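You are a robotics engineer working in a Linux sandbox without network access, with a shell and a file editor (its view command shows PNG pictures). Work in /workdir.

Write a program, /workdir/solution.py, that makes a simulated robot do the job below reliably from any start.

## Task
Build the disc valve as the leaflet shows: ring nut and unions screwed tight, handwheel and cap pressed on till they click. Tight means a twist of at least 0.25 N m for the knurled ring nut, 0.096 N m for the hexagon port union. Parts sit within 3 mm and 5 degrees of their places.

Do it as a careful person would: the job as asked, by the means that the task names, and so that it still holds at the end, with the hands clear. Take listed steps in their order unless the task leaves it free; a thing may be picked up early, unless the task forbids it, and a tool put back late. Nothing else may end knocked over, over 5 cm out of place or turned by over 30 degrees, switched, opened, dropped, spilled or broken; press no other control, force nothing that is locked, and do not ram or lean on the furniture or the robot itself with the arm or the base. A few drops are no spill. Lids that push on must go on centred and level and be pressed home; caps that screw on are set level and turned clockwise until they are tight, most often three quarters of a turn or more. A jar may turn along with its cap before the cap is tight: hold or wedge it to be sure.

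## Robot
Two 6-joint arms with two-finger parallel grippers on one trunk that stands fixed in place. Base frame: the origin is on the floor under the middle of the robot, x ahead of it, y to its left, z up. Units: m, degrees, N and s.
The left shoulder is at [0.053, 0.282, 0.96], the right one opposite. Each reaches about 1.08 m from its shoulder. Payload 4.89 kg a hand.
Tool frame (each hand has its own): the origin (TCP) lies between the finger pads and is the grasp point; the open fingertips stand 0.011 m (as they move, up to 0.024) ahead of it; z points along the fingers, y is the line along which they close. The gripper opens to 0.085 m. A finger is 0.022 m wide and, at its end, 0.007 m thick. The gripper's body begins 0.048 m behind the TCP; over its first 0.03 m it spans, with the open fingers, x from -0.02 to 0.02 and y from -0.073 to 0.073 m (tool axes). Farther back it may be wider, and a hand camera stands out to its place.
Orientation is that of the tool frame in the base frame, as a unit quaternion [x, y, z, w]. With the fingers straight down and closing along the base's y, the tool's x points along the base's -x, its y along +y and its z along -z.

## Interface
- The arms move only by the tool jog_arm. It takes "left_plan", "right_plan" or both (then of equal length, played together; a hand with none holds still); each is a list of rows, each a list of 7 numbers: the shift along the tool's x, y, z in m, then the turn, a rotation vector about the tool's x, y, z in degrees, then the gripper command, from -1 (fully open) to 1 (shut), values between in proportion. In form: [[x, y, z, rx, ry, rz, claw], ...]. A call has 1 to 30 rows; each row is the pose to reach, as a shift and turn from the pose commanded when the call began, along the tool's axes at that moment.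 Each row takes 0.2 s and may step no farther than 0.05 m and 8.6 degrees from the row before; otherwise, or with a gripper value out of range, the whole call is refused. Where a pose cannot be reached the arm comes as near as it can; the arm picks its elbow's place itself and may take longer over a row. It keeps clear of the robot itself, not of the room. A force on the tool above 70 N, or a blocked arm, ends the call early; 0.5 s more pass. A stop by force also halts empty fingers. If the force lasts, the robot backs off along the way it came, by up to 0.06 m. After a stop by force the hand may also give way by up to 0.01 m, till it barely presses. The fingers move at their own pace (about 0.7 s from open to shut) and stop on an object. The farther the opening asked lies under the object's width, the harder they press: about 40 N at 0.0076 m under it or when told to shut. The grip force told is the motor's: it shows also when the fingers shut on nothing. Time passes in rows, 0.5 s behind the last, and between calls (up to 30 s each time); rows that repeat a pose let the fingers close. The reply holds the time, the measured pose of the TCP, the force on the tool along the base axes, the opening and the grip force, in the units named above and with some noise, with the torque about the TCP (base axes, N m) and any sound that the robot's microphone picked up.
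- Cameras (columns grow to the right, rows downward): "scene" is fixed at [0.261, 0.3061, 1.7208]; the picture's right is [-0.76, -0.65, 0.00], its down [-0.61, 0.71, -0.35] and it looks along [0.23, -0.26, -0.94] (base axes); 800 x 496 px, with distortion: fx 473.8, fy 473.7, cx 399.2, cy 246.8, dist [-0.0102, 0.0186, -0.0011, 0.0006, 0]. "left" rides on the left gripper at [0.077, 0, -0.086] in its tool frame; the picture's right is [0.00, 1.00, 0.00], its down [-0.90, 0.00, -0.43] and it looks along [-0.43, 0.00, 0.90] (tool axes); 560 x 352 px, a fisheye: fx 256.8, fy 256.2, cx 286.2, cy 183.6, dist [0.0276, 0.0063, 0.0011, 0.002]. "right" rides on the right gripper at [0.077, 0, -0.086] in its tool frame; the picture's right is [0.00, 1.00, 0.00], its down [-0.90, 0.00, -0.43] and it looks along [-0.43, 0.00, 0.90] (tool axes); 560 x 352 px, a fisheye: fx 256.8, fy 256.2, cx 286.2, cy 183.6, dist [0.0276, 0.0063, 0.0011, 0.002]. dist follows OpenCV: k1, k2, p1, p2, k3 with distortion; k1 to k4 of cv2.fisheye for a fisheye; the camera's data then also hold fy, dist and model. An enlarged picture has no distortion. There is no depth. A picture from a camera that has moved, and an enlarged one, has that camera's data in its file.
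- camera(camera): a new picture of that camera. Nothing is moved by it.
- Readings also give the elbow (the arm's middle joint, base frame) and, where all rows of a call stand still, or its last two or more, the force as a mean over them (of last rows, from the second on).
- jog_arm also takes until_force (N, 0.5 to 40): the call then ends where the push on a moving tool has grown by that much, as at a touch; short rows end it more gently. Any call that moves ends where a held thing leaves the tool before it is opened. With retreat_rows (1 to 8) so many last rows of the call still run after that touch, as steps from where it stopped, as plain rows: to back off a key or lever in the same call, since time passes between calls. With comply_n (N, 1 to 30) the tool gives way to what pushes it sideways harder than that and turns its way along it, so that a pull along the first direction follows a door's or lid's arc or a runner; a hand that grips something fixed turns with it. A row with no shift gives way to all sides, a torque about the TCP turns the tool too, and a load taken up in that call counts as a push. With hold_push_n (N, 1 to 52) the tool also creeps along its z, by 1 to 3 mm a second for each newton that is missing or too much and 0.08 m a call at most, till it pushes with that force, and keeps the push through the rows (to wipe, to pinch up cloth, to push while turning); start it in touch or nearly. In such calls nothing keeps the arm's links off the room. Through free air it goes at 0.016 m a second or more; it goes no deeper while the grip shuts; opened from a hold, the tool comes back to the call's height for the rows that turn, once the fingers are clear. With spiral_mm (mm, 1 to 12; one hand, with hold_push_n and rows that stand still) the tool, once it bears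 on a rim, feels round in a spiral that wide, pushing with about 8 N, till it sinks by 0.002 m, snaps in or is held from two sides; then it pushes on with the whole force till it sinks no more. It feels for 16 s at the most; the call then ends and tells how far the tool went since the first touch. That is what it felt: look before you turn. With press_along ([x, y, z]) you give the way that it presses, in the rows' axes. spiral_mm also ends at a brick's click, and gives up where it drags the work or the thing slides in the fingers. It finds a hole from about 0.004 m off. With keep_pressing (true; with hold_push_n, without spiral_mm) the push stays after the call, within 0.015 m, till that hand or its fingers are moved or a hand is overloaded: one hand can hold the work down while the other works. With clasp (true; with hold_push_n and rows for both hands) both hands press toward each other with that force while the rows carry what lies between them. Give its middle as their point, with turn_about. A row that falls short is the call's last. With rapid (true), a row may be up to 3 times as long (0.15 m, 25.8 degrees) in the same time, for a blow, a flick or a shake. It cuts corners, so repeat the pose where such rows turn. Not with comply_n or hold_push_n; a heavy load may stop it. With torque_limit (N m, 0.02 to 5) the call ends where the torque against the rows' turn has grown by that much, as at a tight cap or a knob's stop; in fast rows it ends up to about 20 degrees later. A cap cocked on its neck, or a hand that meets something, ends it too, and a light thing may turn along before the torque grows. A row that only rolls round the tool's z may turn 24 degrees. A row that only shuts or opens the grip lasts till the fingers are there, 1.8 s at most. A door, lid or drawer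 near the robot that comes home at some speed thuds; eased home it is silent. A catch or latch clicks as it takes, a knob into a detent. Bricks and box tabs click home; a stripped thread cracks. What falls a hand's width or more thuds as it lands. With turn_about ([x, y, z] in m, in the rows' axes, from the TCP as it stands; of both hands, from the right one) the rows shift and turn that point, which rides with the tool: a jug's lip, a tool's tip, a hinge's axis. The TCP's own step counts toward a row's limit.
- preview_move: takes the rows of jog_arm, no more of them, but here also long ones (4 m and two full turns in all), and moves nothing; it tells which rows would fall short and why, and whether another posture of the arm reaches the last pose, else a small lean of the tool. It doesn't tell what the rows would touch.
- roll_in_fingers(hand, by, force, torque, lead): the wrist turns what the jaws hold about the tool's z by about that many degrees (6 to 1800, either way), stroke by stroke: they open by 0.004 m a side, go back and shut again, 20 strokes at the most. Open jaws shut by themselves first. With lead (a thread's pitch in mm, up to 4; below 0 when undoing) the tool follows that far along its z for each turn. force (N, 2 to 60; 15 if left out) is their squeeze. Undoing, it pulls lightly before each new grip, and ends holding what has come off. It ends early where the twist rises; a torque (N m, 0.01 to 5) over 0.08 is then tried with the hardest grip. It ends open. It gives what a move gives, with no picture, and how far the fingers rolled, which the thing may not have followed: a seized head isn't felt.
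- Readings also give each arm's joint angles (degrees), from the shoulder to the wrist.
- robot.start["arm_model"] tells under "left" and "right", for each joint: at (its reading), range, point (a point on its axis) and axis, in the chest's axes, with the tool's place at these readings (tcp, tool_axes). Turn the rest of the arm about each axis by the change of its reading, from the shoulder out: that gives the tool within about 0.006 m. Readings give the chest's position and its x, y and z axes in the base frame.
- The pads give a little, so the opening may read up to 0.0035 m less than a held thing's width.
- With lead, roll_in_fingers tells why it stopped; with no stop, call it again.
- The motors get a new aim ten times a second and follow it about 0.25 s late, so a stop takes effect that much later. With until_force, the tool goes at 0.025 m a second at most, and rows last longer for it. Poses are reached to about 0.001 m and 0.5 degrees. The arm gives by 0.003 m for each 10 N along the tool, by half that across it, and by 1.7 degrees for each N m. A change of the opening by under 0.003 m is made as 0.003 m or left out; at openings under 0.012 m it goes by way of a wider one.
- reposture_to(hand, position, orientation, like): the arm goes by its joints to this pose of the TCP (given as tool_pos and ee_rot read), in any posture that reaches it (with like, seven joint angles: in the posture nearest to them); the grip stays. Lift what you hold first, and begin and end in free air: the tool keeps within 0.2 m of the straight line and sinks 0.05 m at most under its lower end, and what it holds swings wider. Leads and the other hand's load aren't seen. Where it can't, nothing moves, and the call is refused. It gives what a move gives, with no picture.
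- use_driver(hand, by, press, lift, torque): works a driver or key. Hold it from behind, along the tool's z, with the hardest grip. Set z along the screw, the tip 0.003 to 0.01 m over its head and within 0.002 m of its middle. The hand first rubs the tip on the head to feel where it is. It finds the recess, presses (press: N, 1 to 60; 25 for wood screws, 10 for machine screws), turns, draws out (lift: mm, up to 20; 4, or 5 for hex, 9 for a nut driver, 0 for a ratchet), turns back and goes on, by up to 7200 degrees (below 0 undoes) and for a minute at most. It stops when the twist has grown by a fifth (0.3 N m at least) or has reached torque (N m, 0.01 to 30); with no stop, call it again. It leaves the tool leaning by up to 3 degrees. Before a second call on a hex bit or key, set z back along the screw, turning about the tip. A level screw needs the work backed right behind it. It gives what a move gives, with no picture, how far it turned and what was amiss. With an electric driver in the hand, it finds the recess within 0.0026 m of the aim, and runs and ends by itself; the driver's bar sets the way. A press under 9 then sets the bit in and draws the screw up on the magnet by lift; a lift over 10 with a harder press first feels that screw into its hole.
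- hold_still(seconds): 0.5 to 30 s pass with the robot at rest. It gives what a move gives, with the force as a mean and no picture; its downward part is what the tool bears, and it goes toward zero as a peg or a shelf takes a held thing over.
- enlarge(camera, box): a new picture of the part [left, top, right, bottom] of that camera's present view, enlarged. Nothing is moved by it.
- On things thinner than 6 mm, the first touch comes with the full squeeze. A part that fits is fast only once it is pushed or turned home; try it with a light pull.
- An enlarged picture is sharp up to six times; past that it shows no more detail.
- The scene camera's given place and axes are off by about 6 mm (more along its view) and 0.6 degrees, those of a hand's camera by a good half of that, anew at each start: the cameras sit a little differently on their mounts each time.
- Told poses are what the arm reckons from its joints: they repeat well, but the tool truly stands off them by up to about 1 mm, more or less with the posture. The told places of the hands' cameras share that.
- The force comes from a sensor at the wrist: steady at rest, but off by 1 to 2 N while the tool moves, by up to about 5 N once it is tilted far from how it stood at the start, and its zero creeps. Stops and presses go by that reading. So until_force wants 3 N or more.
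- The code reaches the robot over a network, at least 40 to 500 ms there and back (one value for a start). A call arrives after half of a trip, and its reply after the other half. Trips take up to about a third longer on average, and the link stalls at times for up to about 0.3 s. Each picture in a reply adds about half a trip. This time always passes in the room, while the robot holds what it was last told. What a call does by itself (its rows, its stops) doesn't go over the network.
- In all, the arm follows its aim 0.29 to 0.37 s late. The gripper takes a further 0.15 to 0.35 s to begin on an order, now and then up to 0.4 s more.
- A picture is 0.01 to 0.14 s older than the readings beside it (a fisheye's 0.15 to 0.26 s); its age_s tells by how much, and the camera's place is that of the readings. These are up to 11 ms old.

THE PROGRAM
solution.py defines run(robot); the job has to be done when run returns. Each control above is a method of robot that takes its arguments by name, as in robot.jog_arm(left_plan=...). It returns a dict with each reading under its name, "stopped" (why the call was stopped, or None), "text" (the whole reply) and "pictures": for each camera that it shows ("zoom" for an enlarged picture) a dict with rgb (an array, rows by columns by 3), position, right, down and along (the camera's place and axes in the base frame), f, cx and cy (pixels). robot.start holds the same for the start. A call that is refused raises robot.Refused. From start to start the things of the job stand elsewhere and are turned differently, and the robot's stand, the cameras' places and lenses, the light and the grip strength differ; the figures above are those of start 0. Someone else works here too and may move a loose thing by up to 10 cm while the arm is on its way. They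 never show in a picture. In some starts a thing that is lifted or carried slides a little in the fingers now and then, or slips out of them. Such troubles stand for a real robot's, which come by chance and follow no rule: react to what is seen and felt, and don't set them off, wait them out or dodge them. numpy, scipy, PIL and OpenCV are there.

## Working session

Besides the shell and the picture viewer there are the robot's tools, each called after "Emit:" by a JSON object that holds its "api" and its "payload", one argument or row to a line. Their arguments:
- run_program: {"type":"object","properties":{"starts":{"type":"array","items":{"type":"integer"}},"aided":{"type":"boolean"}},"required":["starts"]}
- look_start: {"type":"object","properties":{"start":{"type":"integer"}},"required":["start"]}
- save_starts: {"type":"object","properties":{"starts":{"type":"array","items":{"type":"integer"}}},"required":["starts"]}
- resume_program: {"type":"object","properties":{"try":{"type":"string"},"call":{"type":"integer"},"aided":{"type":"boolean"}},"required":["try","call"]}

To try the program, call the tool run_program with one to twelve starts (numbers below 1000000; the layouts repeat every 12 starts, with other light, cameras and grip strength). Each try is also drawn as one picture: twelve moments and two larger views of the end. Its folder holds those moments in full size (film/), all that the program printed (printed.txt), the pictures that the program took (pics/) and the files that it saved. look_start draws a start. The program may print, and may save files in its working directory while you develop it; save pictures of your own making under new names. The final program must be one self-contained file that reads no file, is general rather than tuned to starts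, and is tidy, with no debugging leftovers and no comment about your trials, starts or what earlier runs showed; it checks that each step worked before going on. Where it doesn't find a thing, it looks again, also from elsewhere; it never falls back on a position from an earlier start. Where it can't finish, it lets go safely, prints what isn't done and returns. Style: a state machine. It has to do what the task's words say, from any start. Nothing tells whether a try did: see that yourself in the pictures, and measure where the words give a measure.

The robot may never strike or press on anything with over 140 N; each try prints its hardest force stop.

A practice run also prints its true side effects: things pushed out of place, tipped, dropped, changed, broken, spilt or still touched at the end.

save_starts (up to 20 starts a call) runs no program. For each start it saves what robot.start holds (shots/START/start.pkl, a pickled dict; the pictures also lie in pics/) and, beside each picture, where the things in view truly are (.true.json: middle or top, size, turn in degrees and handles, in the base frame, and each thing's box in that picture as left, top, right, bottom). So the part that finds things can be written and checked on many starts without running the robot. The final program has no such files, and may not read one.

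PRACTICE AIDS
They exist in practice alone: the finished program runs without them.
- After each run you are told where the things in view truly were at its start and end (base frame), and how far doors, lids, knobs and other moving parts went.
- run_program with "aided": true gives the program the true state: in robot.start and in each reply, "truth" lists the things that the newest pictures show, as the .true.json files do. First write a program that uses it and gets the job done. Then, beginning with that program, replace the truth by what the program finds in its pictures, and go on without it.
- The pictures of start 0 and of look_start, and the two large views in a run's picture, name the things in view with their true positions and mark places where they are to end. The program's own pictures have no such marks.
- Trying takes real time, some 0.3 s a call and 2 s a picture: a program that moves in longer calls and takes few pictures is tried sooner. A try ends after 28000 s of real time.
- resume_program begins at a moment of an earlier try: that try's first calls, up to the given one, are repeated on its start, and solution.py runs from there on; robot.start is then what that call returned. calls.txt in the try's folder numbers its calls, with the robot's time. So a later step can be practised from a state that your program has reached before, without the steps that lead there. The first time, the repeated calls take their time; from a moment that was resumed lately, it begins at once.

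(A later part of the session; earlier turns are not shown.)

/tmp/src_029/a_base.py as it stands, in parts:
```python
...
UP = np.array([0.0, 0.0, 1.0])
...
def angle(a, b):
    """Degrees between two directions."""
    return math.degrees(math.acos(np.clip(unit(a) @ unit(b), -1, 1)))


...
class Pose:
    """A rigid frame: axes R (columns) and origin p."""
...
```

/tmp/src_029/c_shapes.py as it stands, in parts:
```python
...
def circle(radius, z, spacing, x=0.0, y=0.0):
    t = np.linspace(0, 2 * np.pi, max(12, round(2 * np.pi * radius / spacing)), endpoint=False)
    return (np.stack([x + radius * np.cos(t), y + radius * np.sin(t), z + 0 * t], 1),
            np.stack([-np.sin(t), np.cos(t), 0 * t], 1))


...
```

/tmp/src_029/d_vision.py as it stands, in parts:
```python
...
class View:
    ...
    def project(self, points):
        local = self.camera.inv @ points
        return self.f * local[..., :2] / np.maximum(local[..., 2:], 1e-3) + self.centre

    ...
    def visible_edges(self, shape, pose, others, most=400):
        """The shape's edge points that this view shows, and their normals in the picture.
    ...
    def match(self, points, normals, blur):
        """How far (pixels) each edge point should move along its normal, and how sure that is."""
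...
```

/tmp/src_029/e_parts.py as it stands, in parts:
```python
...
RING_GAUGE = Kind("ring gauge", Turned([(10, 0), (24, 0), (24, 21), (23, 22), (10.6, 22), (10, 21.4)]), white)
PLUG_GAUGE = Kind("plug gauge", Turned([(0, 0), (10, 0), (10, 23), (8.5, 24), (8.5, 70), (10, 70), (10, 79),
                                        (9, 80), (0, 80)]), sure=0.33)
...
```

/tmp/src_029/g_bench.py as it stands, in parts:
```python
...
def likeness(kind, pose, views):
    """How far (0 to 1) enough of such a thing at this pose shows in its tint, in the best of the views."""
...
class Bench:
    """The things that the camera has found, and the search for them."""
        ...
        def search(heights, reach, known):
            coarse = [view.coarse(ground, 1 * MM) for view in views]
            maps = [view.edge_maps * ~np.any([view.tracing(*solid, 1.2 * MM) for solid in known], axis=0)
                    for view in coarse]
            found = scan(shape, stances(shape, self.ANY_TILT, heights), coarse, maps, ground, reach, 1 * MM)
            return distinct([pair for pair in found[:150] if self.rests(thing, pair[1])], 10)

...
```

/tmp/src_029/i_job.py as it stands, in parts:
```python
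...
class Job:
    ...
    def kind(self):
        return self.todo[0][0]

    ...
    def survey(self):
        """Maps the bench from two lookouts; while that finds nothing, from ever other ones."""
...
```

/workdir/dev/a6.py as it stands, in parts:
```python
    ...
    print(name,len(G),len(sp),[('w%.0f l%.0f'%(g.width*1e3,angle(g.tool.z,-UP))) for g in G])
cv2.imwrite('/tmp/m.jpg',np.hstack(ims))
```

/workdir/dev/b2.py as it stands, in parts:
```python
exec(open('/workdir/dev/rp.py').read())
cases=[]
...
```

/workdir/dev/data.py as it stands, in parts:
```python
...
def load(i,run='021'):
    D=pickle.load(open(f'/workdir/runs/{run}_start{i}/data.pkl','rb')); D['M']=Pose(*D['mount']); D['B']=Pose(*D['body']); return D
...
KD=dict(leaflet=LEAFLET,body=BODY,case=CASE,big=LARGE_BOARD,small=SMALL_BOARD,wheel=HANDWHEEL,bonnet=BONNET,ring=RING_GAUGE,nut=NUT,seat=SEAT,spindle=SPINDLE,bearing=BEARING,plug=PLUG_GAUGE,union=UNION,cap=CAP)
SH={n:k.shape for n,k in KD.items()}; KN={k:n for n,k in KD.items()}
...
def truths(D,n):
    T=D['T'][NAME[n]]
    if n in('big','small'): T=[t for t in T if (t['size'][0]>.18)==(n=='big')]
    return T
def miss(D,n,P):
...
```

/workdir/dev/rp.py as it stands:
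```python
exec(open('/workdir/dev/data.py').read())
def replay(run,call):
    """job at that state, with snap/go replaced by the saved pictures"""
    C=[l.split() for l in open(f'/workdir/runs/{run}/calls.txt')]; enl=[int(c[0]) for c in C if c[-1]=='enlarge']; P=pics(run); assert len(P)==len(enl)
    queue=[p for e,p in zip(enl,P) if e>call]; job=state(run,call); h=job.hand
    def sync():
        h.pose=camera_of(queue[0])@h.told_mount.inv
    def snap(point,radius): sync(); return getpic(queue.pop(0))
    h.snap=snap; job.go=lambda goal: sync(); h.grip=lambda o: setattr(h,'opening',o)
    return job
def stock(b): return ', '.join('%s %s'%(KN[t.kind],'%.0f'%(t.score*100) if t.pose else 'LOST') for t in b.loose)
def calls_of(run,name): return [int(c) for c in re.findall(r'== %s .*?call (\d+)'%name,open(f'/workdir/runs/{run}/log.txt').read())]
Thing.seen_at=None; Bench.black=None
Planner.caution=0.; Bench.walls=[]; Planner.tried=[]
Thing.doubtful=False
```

```bash
cd /workdir; for d in runs/02[6-9]_start* runs/030_start*; do echo -n "$(basename $d) "; grep "stock" $d/log.txt | sed -n 2p | grep -o "gauge [0-9A-Z]*" | tr '\n' ' '; echo; done
```

```text
026_start12 gauge 47 gauge 40 
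026_start15 gauge 48 gauge 46 
026_start17 gauge 54 gauge 47 
026_start25 gauge 44 gauge 41 
026_start29 gauge LOST gauge 45 
026_start30 gauge 52 gauge 39 
026_start32 gauge 44 gauge 42 
026_start35 gauge 51 gauge 45 
027_start40 gauge 53 gauge 45 
027_start41 gauge 55 gauge 48 
027_start42 gauge 53 gauge 49 
027_start43 gauge 48 gauge 44 
027_start44 gauge 45 gauge 41 
027_start45 gauge 52 gauge 43 
027_start46 gauge 51 gauge 44 
027_start47 gauge 53 gauge 46 
027_start48 gauge 50 gauge 47 
027_start50 gauge 44 gauge 38 
028_start46 gauge 50 gauge 44 
028_start48 gauge 54 gauge 50 
028_start51 gauge LOST gauge LOST 
028_start52 gauge 46 gauge 41 
028_start54 gauge 51 gauge 35 
028_start55 gauge 53 gauge 45 
028_start56 gauge 44 gauge 37 
028_start57 gauge 50 gauge 37 
028_start61 gauge 55 gauge 48 
029_start48 gauge 53 gauge 48 
029_start54 gauge 48 gauge 33 
029_start58 gauge 55 gauge 47 
029_start59 gauge 52 gauge 43 
029_start60 gauge 51 gauge 35 
029_start62 gauge 44 gauge 36 
029_start63 gauge 46 gauge 39 
029_start64 gauge 52 gauge 46 
030_start65 gauge 52 gauge 44 
030_start66 gauge 43 gauge 33 
030_start67 gauge 47 gauge 34 
030_start68 gauge LOST gauge LOST 
030_start69 gauge 53 gauge 47 
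030_start70 gauge 50 gauge 36 
030_start71 gauge 53 gauge 40 
030_start73 gauge 50 gauge 48 
```

```bash
cd /workdir; cat src/d_vision.py
```

```text
# ---------------------------------------------------------------- pictures and edge fitting

FINE = [1.2, 0.7, 0.4, 0.25]  # how far (mm) edges are sought in the rounds of a close fit


def in_sight(points, eye, solids):
    """Which points have none of the solids between them and the eye."""
    free = np.ones(len(points), bool)
    if not len(points):
        return free
    middle = points.mean(0)
    spread = np.linalg.norm(points - middle, axis=1).max()
    steps = np.geomspace(1.5 * MM, max(norm(eye - middle) - 0.04, 0.02), 28)
    sight = points[:, None] + unit(eye - points)[:, None] * steps[:, None]
    for shape, pose in solids:
        near = np.linalg.norm(sight.mean(0) - pose @ shape.middle, axis=1) < shape.size + spread
        if near.any():
            free[free] = shape.distance(pose.inv @ sight[free][:, near]).min(1) > -0.3 * MM
    return free


class View:
    """An undistorted picture with its camera's pose, and the things known to stand in it."""

    DIRECTIONS = 12

    def __init__(self, rgb, f, centre, camera, blockers=()):
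        self.rgb = np.asarray(rgb, np.float32)
        self.f, self.centre = f, np.asarray(centre, float)
        self.camera, self.blockers = camera, list(blockers)
        tone, light = cv2.GaussianBlur(self.rgb, (0, 0), 0.9), cv2.GaussianBlur(self.rgb, (0, 0), 6) + 24
        self.slopes = [cv2.Sobel(tone, cv2.CV_32F, *d, ksize=3, scale=1 / 8) / light for d in ((1, 0), (0, 1))]
        self.grain = float(np.median(np.linalg.norm(self.slopes[0][::3, ::3], axis=2)))
        self.shown = cv2.erode(np.uint8(self.rgb.max(2) > 0), np.ones((5, 5)), borderValue=0) > 0
        self.smaller = None
        self.black, self.masks = None, {}  # the tints of the kit boards here, and which pixels pass which test

    def coarse(self, point, pixel_size):
        """This view, halved as often as keeps its pixels at that point under the given size."""
        if 2 * self.pixel_size(point) > pixel_size or min(self.rgb.shape[:2]) < 60:
            return self
        if self.smaller is None:
            rows, columns = (n // 2 for n in self.rgb.shape[:2])
            rgb = self.rgb[:2 * rows, :2 * columns].reshape(rows, 2, columns, 2, 3).mean((1, 3))
            self.smaller = View(rgb, self.f / 2, (self.centre - 0.5) / 2, self.camera)
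        self.smaller.camera, self.smaller.blockers = self.camera, self.blockers
        return self.smaller.coarse(point, pixel_size)

    def project(self, points):
        local = self.camera.inv @ points
        return self.f * local[..., :2] / np.maximum(local[..., 2:], 1e-3) + self.centre

    def cells(self, pixels):
        """The rows and columns of these pixels, kept within the picture."""
        return tuple(np.clip(np.round(pixels[..., 1 - k]), 0, self.shown.shape[k] - 1).astype(np.int32)
                     for k in (0, 1))

    def shows(self, point):
        return self.shown[self.cells(self.project(point))] and in_sight(point[None], self.camera.p, self.blockers)[0]

    def pixel_size(self, point):
        return max((self.camera.inv @ point)[2], 0.03) / self.f

    def visible_edges(self, shape, pose, others, most=400):
        """The shape's edge points that this view shows, and their normals in the picture.

        Of points that fall together in the picture, only the nearest counts.
        """
        eye, size = pose.inv @ self.camera.p, self.pixel_size(pose.p)
        local, tangents = shape.edges(eye)
        pixels = self.project(pose @ local)
        along = self.project(pose @ (local + 1e-4 * tangents)) - pixels
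        order = np.argsort(np.linalg.norm(local - eye, axis=1))
        order = order[np.linalg.norm(along[order], axis=1) > 0.3e-4 / size]
        tiles = np.round(pixels[order] / max(1.5, 0.7 * MM / size)) @ [1, 1e4]
        kept = np.sort(order[np.unique(tiles, return_index=True)[1]])
        kept = kept[np.linspace(0, len(kept) - 1, min(most, len(kept))).astype(int)]
        steps = np.geomspace(0.5 * MM, 2 * shape.size, 26)
        sight = local[kept, None] + unit(eye - local[kept])[:, None] * steps[:, None]
        kept = kept[shape.distance(sight).min(1) > -0.1 * MM]
        if others is not None:
            kept = kept[self.shown[self.cells(pixels[kept])]]
            kept = kept[in_sight(pose @ local[kept], self.camera.p, [*self.blockers, *others])]
        return pose @ local[kept], unit(along[kept, ::-1] * [1, -1])

    def strength(self, slope):
        return slope ** 2 / (slope ** 2 + (5 * self.grain + 0.006) ** 2)

    def edge_maps(self):
        """For each direction of the normal, how much more an edge shows than round about."""
        gx, gy = self.slopes
        xx, xy, yy = (gx * gx).sum(2), (gx * gy).sum(2), (gy * gy).sum(2)
        maps = []
        for k in range(self.DIRECTIONS):
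            nx, ny, _ = level(180 * k / self.DIRECTIONS).tolist()
            across = np.maximum(xx * nx * nx + 2 * xy * nx * ny + yy * ny * ny, 0)
            aside, across = xx + yy - across, np.sqrt(across)
            weight = self.strength(across) * np.exp(-aside / (0.35 * across + self.grain) ** 2)
            maps.append((weight - 0.6 * cv2.GaussianBlur(weight, (0, 0), 4)) * self.shown)
        return np.float32(maps)

    def votes(self, maps, shape, pose, shifts):
        """How well the shape's edges lie on the maps when it is shifted in y (rows) and x (columns).

        The view has to look straight down.
        """
        points, normals = self.visible_edges(shape, pose, None, 140)
        moves = (self.f / (self.camera.p[2] - points[:, 2]))[:, None, None] * shifts[:, None] * [1, -1]
        rows, columns = self.cells(self.project(points)[:, None] + moves)
        layers = np.round(np.arctan2(*normals.T[::-1]) / np.pi * self.DIRECTIONS).astype(np.int32) % self.DIRECTIONS
        rows = (layers[:, None] * maps.shape[1] + rows) * maps.shape[2]
        return sum(maps.take(rows[k:k + 20, :, None] + columns[k:k + 20, None, :]).sum(0)
                   for k in range(0, len(points) + 1, 20)) / (len(points) + 3)

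    def outline(self, shape, pose):
        return cv2.convexHull(np.round(self.project(pose @ shape.skin)).astype(np.int32))

    def cover(self, shape, pose):
        """The mask of the pixels within the shape's outline."""
        return cv2.fillConvexPoly(np.zeros(self.shown.shape, np.uint8), self.outline(shape, pose), 1) > 0

    def tints(self):
        """Lightness, warmth and greenness of each pixel."""
        tones = np.log(cv2.medianBlur(np.uint8(np.minimum(self.rgb / 2, 255)), 7) + np.float32(2))
        red, green, blue = np.moveaxis(tones, 2, 0)
        return np.dstack([(red + green + blue) / 3, red - blue, green - (red + blue) / 2])

    def tinted(self, test):
        """The mask of the pixels whose tints, compared with the kit boards', pass the test."""
        if test and self.black is not None and test not in self.masks:
            self.masks[test] = test(*np.moveaxis(self.tints - self.black, 2, 0)) & self.shown
        return self.masks.get(test, self.shown)

    def tracing(self, shape, pose, within):
        """The mask of the pixels within that distance of the shape's edges."""
        marks = np.ones(self.shown.shape, np.uint8)
        marks[self.cells(self.project(self.visible_edges(shape, pose, None, 2000)[0]))] = 0
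        return cv2.distanceTransform(marks, cv2.DIST_L2, 3) * self.pixel_size(pose.p) < within

    def match(self, points, normals, blur):
        """How far (pixels) each edge point should move along its normal, and how sure that is."""
        reach = math.ceil(2.5 * blur) + 1
        offsets = np.arange(-reach, reach + 1, dtype=np.float32)
        grid = (self.project(points)[:, None] + normals[:, None] * offsets[:, None]).astype(np.float32)
        gx, gy = (cv2.remap(s, grid, None, cv2.INTER_LINEAR) for s in self.slopes)
        nx, ny = normals.T[:, :, None, None]
        across = np.linalg.norm(gx * nx + gy * ny, axis=2)
        aside = np.linalg.norm(gy * nx - gx * ny, axis=2)[:, 1:-1]
        before, here, after = across[:, :-2], across[:, 1:-1], across[:, 2:]
        peak = (here > before) & (here >= after)
        offsets = offsets[1:-1] + peak * 0.5 * (before - after) / np.minimum(before - 2 * here + after, -1e-9)
        weight = peak * self.strength(here) * np.exp(-(aside / (0.35 * here + self.grain)) ** 2
                                                     - 0.5 * (offsets / blur) ** 2)
        return (weight ** 2 * offsets).sum(1) / ((weight ** 2).sum(1) + 1e-12), weight.max(1)


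def to_pixels(picture, rays):
    """Where a picture shows these directions of its camera's frame."""
    if picture.get("model") == "fisheye":
        off = np.arctan2(np.hypot(rays[..., 0], rays[..., 1]), rays[..., 2])
        bent = off * (1 + sum(k * off ** (2 * n + 2) for n, k in enumerate(picture["dist"])))
        flat = bent[..., None] * unit(rays[..., :2])
    else:
        flat = rays[..., :2] / np.maximum(rays[..., 2:], 1e-3)
    focal_lengths = np.float32([picture["f"], picture.get("fy", picture["f"])])
    return flat * focal_lengths + np.float32([picture["cx"], picture["cy"]])


def overhead(pictures, camera, target, reach, pixel_size):
    """Joins pictures from one camera pose into a view straight down on the square round the target."""
    down, count = Pose(np.diag([1.0, -1.0, -1.0]), camera.p), round(2 * reach / pixel_size)
    offset = down.inv @ target
    f, centre = offset[2] / pixel_size, count / 2 - offset[:2] / pixel_size
    grid = np.stack(np.meshgrid(np.arange(count), np.arange(count)), -1) - centre
    rays = np.dstack([grid, np.full((count, count), f)]).astype(np.float32) @ np.float32(down.R.T @ camera.R)
    rgb = np.zeros((count, count, 3), np.float32)
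    for picture in pictures:
        pixels = to_pixels(picture, rays).astype(np.float32)
        tile = cv2.remap(np.float32(picture["rgb"]) + 1, pixels, None, cv2.INTER_LINEAR)
        inset = np.minimum(pixels, np.float32(picture["rgb"].shape[1::-1]) - 1 - pixels).min(2)
        both = (inset > 0) & (rgb[..., 1] > 0)
        if both.sum() > 1000:
            tile *= np.median(rgb[both][::7] / tile[both][::7], axis=0)
        share = np.where(both, np.minimum(inset / 25, 1), inset > 0)[..., None]
        rgb += share * (tile - rgb)
    return View(rgb, f, centre, down)


def stances(shape, tilts, heights):
    """Poses of the shape with its middle over the origin and its lowest point at one of the heights."""
    step = min(15.0, math.degrees(5 * MM / shape.size))
    poses = []
    for tilt in tilts:
        sine = math.sin(math.radians(tilt))
        yaws = np.linspace(0, 360, max(1, math.ceil(360 * sine / step - 0.01)), endpoint=False)
        spins = np.arange(0, shape.period, shape.yaw_step) if shape.period else [0]
        for yaw, spin in itertools.product(yaws, spins):
            R = turn(UP, yaw) @ turn([0, 1, 0], tilt) @ turn(UP, spin)
            x, y, _ = R @ shape.middle
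            poses += [Pose(R, [-x, -y, height - (shape.skin @ R[2]).min()]) for height in heights]
    return poses


def busy_spots(views, maps, size, ground, reach, count):
    """The places at which the views' maps hold edges of many directions within a ball of this size."""
    step = 2 * MM
    line = np.arange(-reach, reach, step)
    places = ground + np.stack(np.meshgrid(line, line, [14 * MM]), -1)[:, :, 0]
    total, witnesses = np.zeros(places.shape[:2]), np.zeros(places.shape[:2])
    for view, layers in zip(views, maps):
        layers = np.array([cv2.GaussianBlur(np.maximum(layer, 0), (0, 0), 0.5 * size / view.pixel_size(ground))
                           for layer in layers])
        cells = view.cells(view.project(places))
        layers = layers[:, cells[0], cells[1]]
        aligned = sum(np.exp(2j * np.pi * k / len(layers)) * layer for k, layer in enumerate(layers))
        total += (layers.sum(0) - np.abs(aligned)) * view.shown[cells]
        witnesses += view.shown[cells]
    total /= np.maximum(witnesses, 1)
    peaks = (total == ndimage.maximum_filter(total, round(2 * size / step))) & (total > 0.1 * total.max())
    return places[peaks][np.argsort(-total[peaks])[:count]] - 14 * MM * UP


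def scan(shape, poses, views, maps, spot, reach, step):
    """Each pose's best placing within reach of the spot, with its votes: the best first."""
    shifts = np.arange(-reach, reach + step / 2, step)
    found = []
    for pose in poses:
        votes = sum(view.votes(layers, shape, pose.shifted(spot), shifts) for view, layers in zip(views, maps))
        row, column = np.unravel_index(votes.argmax(), votes.shape)
        found.append((votes[row, column], pose.shifted(spot + [shifts[column], shifts[row], 0])))
    return sorted(found, key=lambda pair: -pair[0])


def distinct(found, count):
    """The first few poses of a scan that differ in their axes."""
    best = []
    for _, pose in found:
        if len(best) < count and all(angle(other.z, pose.z) > 25 for other in best):
            best.append(pose)
    return best


def refine(shape, pose, views, blurs, slack, others=()):
    """Fits the shape's edges to the views, from coarse to fine; gives the pose and a score (0 to 1).

    blurs (mm) tell how far edges are sought in each round. slack holds the spread that is expected
    round the prior pose: in mm along the three axes, then in degrees about them.
    """
    prior = pose
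    stiffness = np.diag(1 / (np.array(slack) * ([MM] * 3 + [math.radians(1)] * 3)) ** 2)
    for blur in blurs:
        sights = [view.coarse(pose @ shape.middle, blur * MM / 1.2) for view in views]
        sights = [(view, *view.visible_edges(shape, pose, others)) for view in sights]
        sights = [(view, pose.inv @ points, normals) for view, points, normals in sights if len(points) > 10]
        if not sights:
            return pose, 0.0
        for _ in range(3):
            middle = pose @ shape.middle
            drift = np.concatenate([middle - prior @ shape.middle,
                                    Rotation.from_matrix(pose.R @ prior.R.T).as_rotvec()])
            matrix, vector, weights = stiffness.copy(), -stiffness @ drift, []
            for view, local, normals in sights:
                points, size = pose @ local, view.pixel_size(middle)
                width = max(1.2, blur * MM / size)
                pull, weight = view.match(points, normals, width)
                seen = view.camera.inv @ points
                slope = np.column_stack([normals, -np.sum(normals * seen[:, :2], 1) / seen[:, 2]])
                slope = (view.f * slope / seen[:, 2:]) @ view.camera.R.T
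                rows = np.hstack([slope, np.cross(points - middle, slope)])
                trust = weight * 40 / len(points) / max(0.5 * width, 0.1 * MM / size) ** 2
                matrix += rows.T @ (rows * trust[:, None])
                vector += rows.T @ (pull * trust)
                weights.append(weight)
            step = np.linalg.solve(matrix, vector)
            pose = pose.turned(Rotation.from_rotvec(step[3:]).as_matrix(), middle).shifted(step[:3])
    weights = np.concatenate(weights)
    thirds = np.clip(np.concatenate([local[:, 2] for _, local, _ in sights]) * 3 // shape.height, 0, 2)
    means = [(weights[thirds == k].sum() + 8 * weights.mean()) / ((thirds == k).sum() + 8) for k in range(3)]
    return pose, float(0.7 * weights.mean() + 0.3 * min(means))


def best_fit(shape, guesses, views, blurs, slack, others=()):
    """The best that comes of refining each of the guesses."""
    return max((refine(shape, guess, views, blurs, slack, others) for guess in guesses), key=lambda fit: fit[1])


def blue_spots(view, height):
    """Where a view straight down shows blue patches at that height, those of the valve body's size first."""
    tones = np.log(cv2.GaussianBlur(view.rgb, (0, 0), 1) + 8)
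    red, green, blue = np.moveaxis(tones - np.median(tones[view.shown], axis=0), 2, 0)
    scale, rated = (view.camera.p[2] - height) / view.f, []
    for least in (0.5, 0.8, 1.1):
        mask = np.uint8((blue - red > least) & (blue - green > 0.4 * least))
        for outline in cv2.findContours(mask, cv2.RETR_EXTERNAL, cv2.CHAIN_APPROX_SIMPLE)[0]:
            middle, sides, _ = cv2.minAreaRect(outline)
            misfit = np.abs(np.log((np.sort(sides) + 1) * scale / [0.055, 0.135])).sum()
            rated.append((misfit, view.camera @ (scale * np.array([*(middle - view.centre), view.f]))))
    spots = []
    for misfit, spot in sorted(rated, key=lambda pair: pair[0]):
        if misfit < 1.2 and all(norm(spot - other) > 40 * MM for other in spots):
            spots.append(spot)
    return spots[:4]


def solve_mount(mount, sightings, marks):
    """The camera's pose on the hand, from (tool pose, pose in the camera) pairs of one thing."""
    thing = sightings[0][0] @ mount @ sightings[0][1]

    def misses(x):
        there = thing.nudged(x[6:]) @ marks
        gaps = [((tool @ mount.nudged(x[:6]) @ seen) @ marks - there).ravel() for tool, seen in sightings]
        return np.concatenate(gaps + [0.05 * x[:3], 0.03 * x[3:6]]) / MM

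    answer = optimize.least_squares(misses, np.zeros(12), loss="soft_l1", f_scale=0.3, x_scale=MM)
    return mount.nudged(answer.x[:6]), thing.nudged(answer.x[6:]), float(np.sqrt(np.mean(answer.fun ** 2)))


def solve_camera(camera, points, rays):
    """The camera's pose, near the given one, from which the points lie on these rays of its frame."""
    def misses(x):
        local = camera.nudged(x).inv @ points
        return np.concatenate([np.cross(local, rays).ravel(), 0.4 * x[:3], 0.06 * x[3:]]) / MM

    return camera.nudged(optimize.least_squares(misses, np.zeros(6), loss="soft_l1", f_scale=0.5, x_scale=MM).x)
```

```bash
cd /workdir; cat dev/lib.py | head -40; cat dev/two.sh; cat > dev/c1.py <<'EOF'
exec(open('/workdir/dev/rp.py').read())
run=sys.argv[1]
n=int(run.split('start')[1]); D=load(n%12); call=calls_of(run,'survey')[0]
job=replay(run,call); b=job.bench; b.decoys=[]
V=[]
ts=Bench.take_stock
def spy(self,views,*a,**k):
    V[:]=views; return ts(self,views,*a,**k)
Bench.take_stock=spy
fit0=Bench.fit
def fit(self,kind,guess,views):
    r=fit0(self,kind,guess,views)
    if kind in(RING_GAUGE,PLUG_GAUGE): print(kind.name,'guess',np.round(guess.p*1000),'->',np.round(r[2].p*1000),'tilt %.0f score %.2f like %.2f'%(angle(r[2].z,UP),r[0],likeness(kind,r[2],views)),'miss %.0f'%miss(D,KN[kind],r[2])[0])
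    return r
Bench.fit=fit
job.survey(); print(stock(b))
ims=[]
for k in('ring','plug'):
    t=truths(D,k)[0]; c=np.array(t['centre']); P=Pose(None,[c[0],c[1],b.top]); print(k,c,t['size'])
    s,_,Q=b.fit(KD[k],P,V)
    for v in V:
        im=np.uint8(np.clip(v.rgb,0,255)).copy(); px=v.project(P@SH[k].middle).astype(int)
        x0,y0=np.maximum(px-70,0); crop=cv2.resize(im[y0:y0+140,x0:x0+140],None,fx=4,fy=4,interpolation=cv2.INTER_CUBIC)
        pts,nr=v.visible_edges(SH[k],Q,[]); _,w=v.match(pts,nr,1.2)
        for q,ww in zip(v.project(pts),w): cv2.circle(crop,tuple(((q-[x0,y0]+.5)*4).astype(int)),1,(0,255,0) if ww>.4 else (255,0,255),-1)
        pad=np.zeros((560,560,3),np.uint8); pad[:crop.shape[0],:crop.shape[1]]=crop; ims.append(pad)
cv2.imwrite('/tmp/m.jpg',np.vstack([np.hstack(ims[:2]),np.hstack(ims[2:])])[...,::-1])
EOF
python3 dev/c1.py 030_start68
```

```text
import glob,pickle,sys,time,json
exec(''.join(open(f).read() for f in sorted(glob.glob('/workdir/src/*.py'))))
sys.path.insert(0,'/workdir/dev')
np.set_printoptions(precision=4,suppress=True,linewidth=200)
def told(s): return Pose(Rotation.from_matrix(np.stack([s['right'],s['down'],s['along']],1)).as_matrix(),s['position'])
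def mkview(s,cam,bl=()): return View(s['rgb'],s['f'],(s['cx'],s['cy']),cam,bl)
def draw(view,shape,pose,scale=1,im=None,text=None):
    if im is None: im=cv2.resize(np.ascontiguousarray(view.rgb[...,::-1]).clip(0,255).astype(np.uint8),None,fx=scale,fy=scale,interpolation=cv2.INTER_CUBIC)
    pts,n=view.visible_edges(shape,pose,())
    if len(pts):
        _,w=view.match(pts,n,1.5); px=view.project(pts)
        for p,k in zip(px,w):
            cv2.circle(im,tuple(np.round(((p+.5)*scale-.5)*16).astype(int)),14,(0,255,0) if k>0.3 else (255,0,255),-1,cv2.LINE_AA,4)
    if text: cv2.putText(im,text,(5,20),0,.6,(0,255,255),2)
    return im
#!/bin/bash
export OMP_NUM_THREADS=1 OPENBLAS_NUM_THREADS=1
timeout 570 python3 $1 ${2:-0,1,2,3,4,5} ${@:4} > /tmp/a.txt 2>&1 &
timeout 570 python3 $1 ${3:-6,7,8,9,10,11} ${@:4} > /tmp/b.txt 2>&1; wait; cat /tmp/a.txt /tmp/b.txt
ring gauge guess [ 802. -223.  748.] -> [ 800. -224.  751.] tilt 2 score 0.39 like 1.00 miss 13
ring gauge guess [ 798. -224.  756.] -> [ 799. -224.  752.] tilt 3 score 0.38 like 1.00 miss 14
ring gauge guess [ 806. -220.  740.] -> [ 800. -223.  750.] tilt 2 score 0.34 like 1.00 miss 12
ring gauge guess [ 583. -426.  756.] -> [ 582. -428.  763.] tilt 10 score 0.27 like 1.00 miss 304
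ring gauge guess [ 585. -427.  748.] -> [ 582. -428.  761.] tilt 15 score 0.31 like 1.00 miss 304
ring gauge guess [ 586. -428.  740.] -> [ 589. -432.  742.] tilt 10 score 0.25 like 1.00 miss 303
ring gauge guess [ 617. -501.  740.] -> [ 623. -499.  748.] tilt 14 score 0.18 like 1.00 miss 336
ring gauge guess [ 619. -490.  748.] -> [ 616. -485.  754.] tilt 13 score 0.14 like 1.00 miss 327
ring gauge guess [ 615. -500.  748.] -> [ 617. -502.  750.] tilt 8 score 0.14 like 1.00 miss 339
ring gauge guess [ 474. -177.  740.] -> [ 471. -179.  743.] tilt 8 score 0.14 like 1.00 miss 336
plug gauge guess [ 697. -227.  748.] -> [ 695. -228.  746.] tilt 1 score 0.36 like 1.00 miss 7
plug gauge guess [ 698. -224.  740.] -> [ 696. -228.  746.] tilt 1 score 0.30 like 1.00 miss 7
plug gauge guess [ 694. -231.  756.] -> [ 695. -229.  746.] tilt 2 score 0.29 like 1.00 miss 8
plug gauge guess [ 586. -430.  740.] -> [ 583. -429.  733.] tilt 3 score 0.19 like 1.00 miss 235
plug gauge guess [ 574. -242.  748.] -> [ 575. -242.  743.] tilt 2 score 0.21 like 1.00 miss 126
plug gauge guess [ 585. -430.  748.] -> [ 580. -429.  737.] tilt 5 score 0.16 like 1.00 miss 235
plug gauge guess [ 574. -239.  740.] -> [ 572. -238.  740.] tilt 3 score 0.22 like 1.00 miss 127
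plug gauge guess [ 574. -242.  756.] -> [ 573. -241.  761.] tilt 3 score 0.23 like 1.00 miss 129
plug gauge guess [ 483. -192.  740.] -> [ 474. -193.  745.] tilt 8 score 0.19 like 1.00 miss 222
plug gauge guess [ 585. -430.  756.] -> [ 579. -427.  752.] tilt 6 score 0.17 like 1.00 miss 237
leaflet 53, body 69, case 62, big 59, small 47, wheel 49, bonnet 54, ring LOST, nut 82, seat 52, spindle 46, bearing 61, plug 36, cap 50, union 29, union 25
ring [ 0.806 -0.22   0.751] [0.048, 0.048, 0.022]
ring gauge guess [ 806. -220.  740.] -> [ 800. -223.  750.] tilt 2 score 0.33 like 1.00 miss 12
plug [ 0.699 -0.225  0.78 ] [0.02, 0.02, 0.08]
plug gauge guess [ 699. -225.  740.] -> [ 695. -229.  746.] tilt 2 score 0.25 like 1.00 miss 7
```

View /tmp/m.jpg

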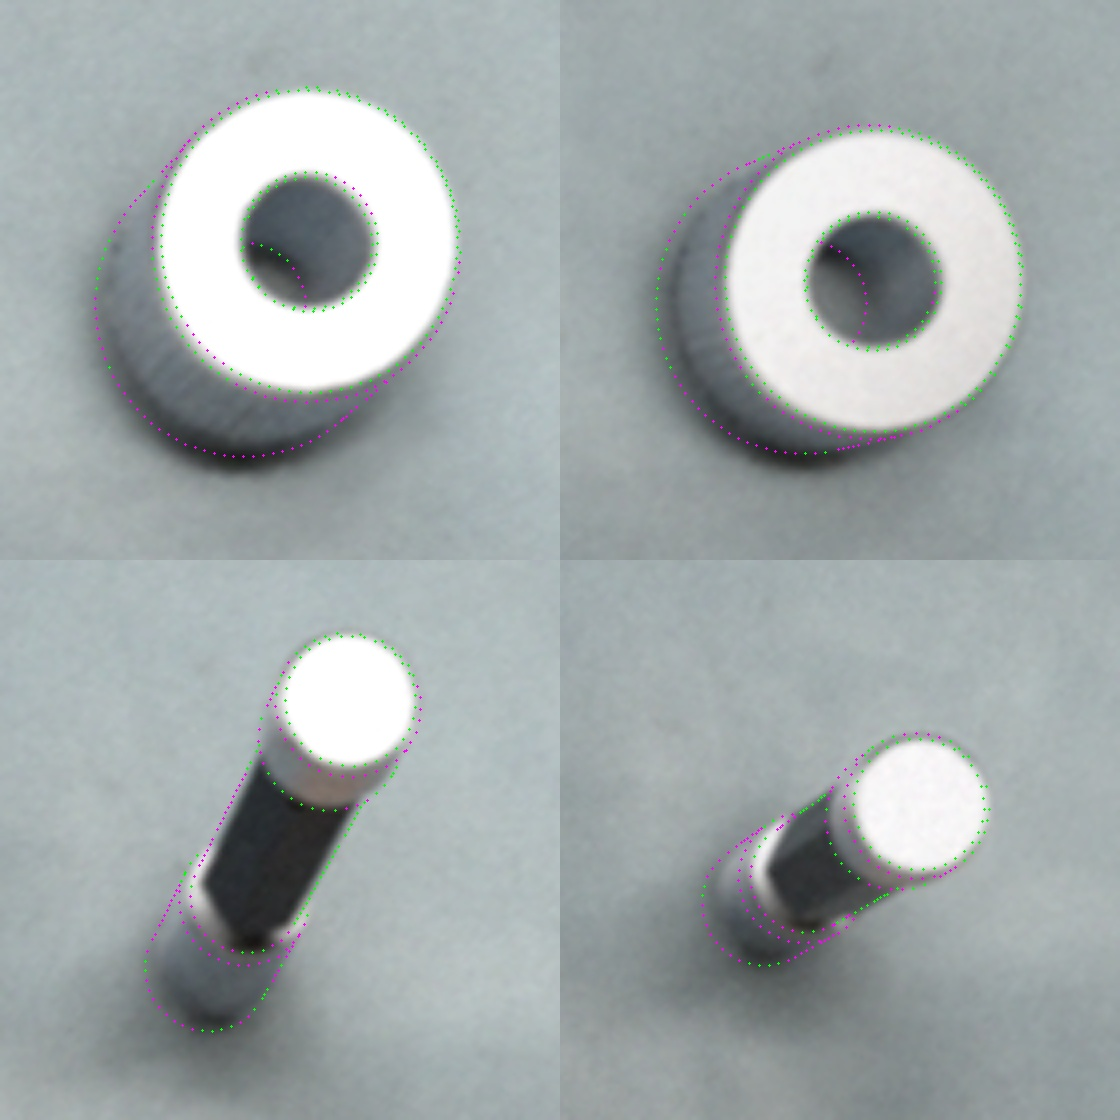

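```bash
cd /workdir; ls runs/030_start68 | grep -v "^f0\|^st_" ; grep -h "moved" runs/02[3-9]_start*/log.txt runs/030_start*/log.txt | head -0; for d in runs/02[3-9]_start* runs/030_start*; do python3 - "$d" <<'EOF'
import sys,re
d=sys.argv[1]; cur=''
try: L=open(d+'/log.txt').read().splitlines()
except: L=[]
for l in L:
    m=re.search(r'== (\w+) (.*) call',l)
    if m: cur=m.group(1)+' '+m.group(2)
    m=re.search(r'close ([\d.]+) (f\d+) moved \[(.*?)\].*true d\[(.*?)\]',l)
    if m:
        v=[float(x) for x in m.group(3).split()]; t=[float(x) for x in m.group(4).split()]
        if (v[0]**2+v[1]**2)**.5>12 or max(map(abs,t))>12: print(d[5:],l[:8],cur,m.group(1),m.group(2),v,t)
EOF
done
```

```text
calls.txt
f100.jpg
f101.jpg
f102.jpg
film
film.png
log.txt
pics
printed.txt
solution.py
st
024_start15  413.5   inspect port union 0.54 f051 [1.6, 1.0, -17.3] [3.3, 2.2, -18.5]
024_start15  476.8   inspect port union 0.29 f056 [0.9, -0.4, -25.6] [-0.0, 0.8, -14.5]
024_start15  543.1   inspect port union 0.38 f059 [22.7, 22.6, -0.7] [244.1, 133.4, -10.6]
024_start15  580.8   inspect port union 0.60 f061 [17.1, 7.9, 3.3] [-0.3, -0.4, -0.1]
024_start15  847.6   inspect port union 0.13 f081 [2.2, -19.3, -12.2] [-143.0, -39.2, -27.7]
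024_start26  679.4   inspect port union 0.48 f068 [1.1, 0.6, -15.6] [0.9, 2.0, -16.3]
024_start26  708.7   inspect port union 0.08 f070 [20.6, -24.3, -0.0] [-141.0, 10.9, -14.7]
024_start26  752.0   inspect port union 0.11 f072 [-24.7, -25.4, 2.5] [-176.6, -40.4, -3.1]
026_start15 1061.5   inspect handwheel 0.55 f102 [-27.6, -22.4, 18.5] [-111.1, -54.1, 18.1]
026_start15 1070.4   inspect handwheel 0.12 f103 [-0.7, 25.3, -9.4] [-111.8, -28.8, 8.8]
026_start15 1146.2   inspect cap 0.57 f113 [1.0, -1.1, 0.0] [299.6, 213.1, 7.6]
026_start15 1196.5   inspect cap 0.49 f115 [2.7, -0.9, 3.9] [300.6, 212.8, 11.4]
026_start17  650.0   inspect port union 0.10 f070 [-16.4, 25.5, 6.9] [11.7, -23.4, 6.8]
026_start29  225.0   inspect ring nut 0.62 f032 [-11.6, -28.3, 2.4] [0.0, 0.0, -1.0]
026_start29  666.1   inspect port union 0.17 f069 [-3.2, -6.6, 6.5] [110.3, 111.8, 8.3]
026_start30  469.7   inspect port union 0.45 f052 [-6.9, 26.8, 0.4] [0.0, -0.2, 1.9]
026_start30  690.8   inspect port union 0.10 f074 [-19.1, -22.4, 1.0] [-209.4, 47.3, -18.8]
027_start40  914.5   inspect cap 0.74 f100 [26.0, -15.9, -0.4] [-0.0, -0.0, -1.2]
027_start48  163.6   inspect seat 0.19 f017 [1.3, -2.1, 0.4] [209.3, 218.7, -21.4]
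027_start48  201.0   inspect seat 0.13 f020 [-20.7, 12.5, 4.7] [309.2, 92.1, 9.6]
027_start48  252.2   inspect seat 0.12 f023 [-9.7, -18.7, -0.5] [336.9, 71.3, -16.2]
027_start48  295.7   inspect seat 0.17 f025 [16.4, 26.6, -4.9] [240.8, -36.2, -21.4]
028_start46  163.4   inspect bearing 0.14 f022 [32.9, -29.5, 5.4] [14.6, 33.8, 5.1]
028_start46  952.2   inspect port union 0.12 f082 [50.2, 37.1, -18.1] [183.7, 201.8, -19.4]
028_start46 1068.6   inspect port union 0.37 f086 [-37.0, 36.6, -5.5] [144.4, 236.7, -17.9]
028_start46 1160.6   inspect port union 0.26 f089 [-0.2, -1.6, 2.4] [135.1, 164.6, 3.7]
028_start46 1226.9   inspect port union 0.26 f091 [36.8, -22.8, 8.4] [-187.6, -273.3, -11.6]
028_start46 1311.9   inspect port union 0.14 f094 [-10.9, -37.3, -0.4] [260.5, -33.4, -14.7]
028_start46 1390.9   inspect port union 0.32 f097 [-34.3, -39.8, 1.3] [373.2, 100.5, -9.5]
028_start46 1460.8   inspect port union 0.21 f099 [41.3, -39.3, -7.5] [-204.0, 14.0, -23.8]
028_start46 1537.0   inspect port union 0.22 f102 [28.7, 12.6, 12.3] [241.0, 259.5, 0.1]
028_start46 1598.0   inspect port union 0.15 f104 [-29.9, 26.6, 1.1] [35.1, -143.5, -19.8]
028_start46 1658.6   inspect port union 0.30 f106 [-24.0, 41.5, 0.5] [-134.4, -248.7, -20.0]
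028_start46 1748.1   inspect port union 0.17 f109 [-1.1, 10.5, 1.9] [135.4, 177.6, 1.0]
028_start46 1819.1   inspect port union 0.39 f111 [42.7, -18.9, 3.4] [-188.7, -259.0, -12.8]
028_start46 1855.8   inspect port union 0.00 f112 [43.0, -18.8, -0.8] [-145.7, -277.8, -13.6]
028_start46 1925.9   inspect port union 0.14 f115 [27.5, 15.0, 11.7] [93.2, -154.5, -3.9]
028_start46 2020.7   inspect port union 0.37 f119 [-47.5, 40.7, -8.3] [134.9, 231.7, -12.3]
028_start46 2100.3   inspect port union 0.19 f122 [0.2, 0.6, 4.4] [136.4, 165.9, 3.9]
028_start46 2173.1   inspect port union 0.17 f125 [9.5, 14.1, -0.8] [243.1, 276.8, 5.5]
028_start46 2226.2   inspect port union 0.18 f127 [-5.4, 10.1, -3.0] [264.0, 7.0, -14.3]
028_start48  604.4   inspect port union 0.63 f058 [-14.6, 8.0, 1.7] [-0.3, 0.1, 0.3]
028_start51  447.8   inspect port union 0.14 f054 [19.8, -43.6, 16.1] [-40.9, -106.1, 16.7]
028_start54  546.8   inspect port union 0.48 f058 [-10.5, 21.5, -10.5] [0.8, 0.4, 0.2]
028_start54  794.9   inspect port union 0.44 f078 [-40.2, 34.1, 3.9] [-229.5, 103.1, -18.2]
028_start54  841.4   inspect port union 0.15 f079 [-36.8, 35.5, 3.3] [-266.2, 138.6, -14.9]
028_start56  178.3   inspect bonnet 0.01 f028 [26.1, -22.7, 8.8] [-31.0, -36.1, 8.4]
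028_start61  623.2   inspect port union 0.51 f052 [-14.3, 26.5, 1.4] [-0.2, 0.1, 0.5]
029_start48  156.4   inspect bearing 0.62 f022 [-5.5, 29.7, 0.1] [-0.5, -0.3, 0.0]
029_start59  142.8   confirm seat 0.60 f011 [4.1, 16.3, -1.8] [-0.0, 0.3, 0.2]
030_start67   81.8   confirm seat 0.19 f009 [21.2, -40.1, 13.7] [423.6, 156.3, 20.4]
030_start68  168.9   inspect bearing 0.64 f022 [17.2, -24.7, 0.1] [-0.3, -0.2, -0.2]
030_start69  900.0   inspect cap 0.26 f101 [46.4, -29.9, 6.5] [-5.6, 4.4, 5.8]
030_start73  806.5   inspect port union 0.63 f087 [4.6, 30.5, -22.1] [-0.9, 0.4, 0.3]
```

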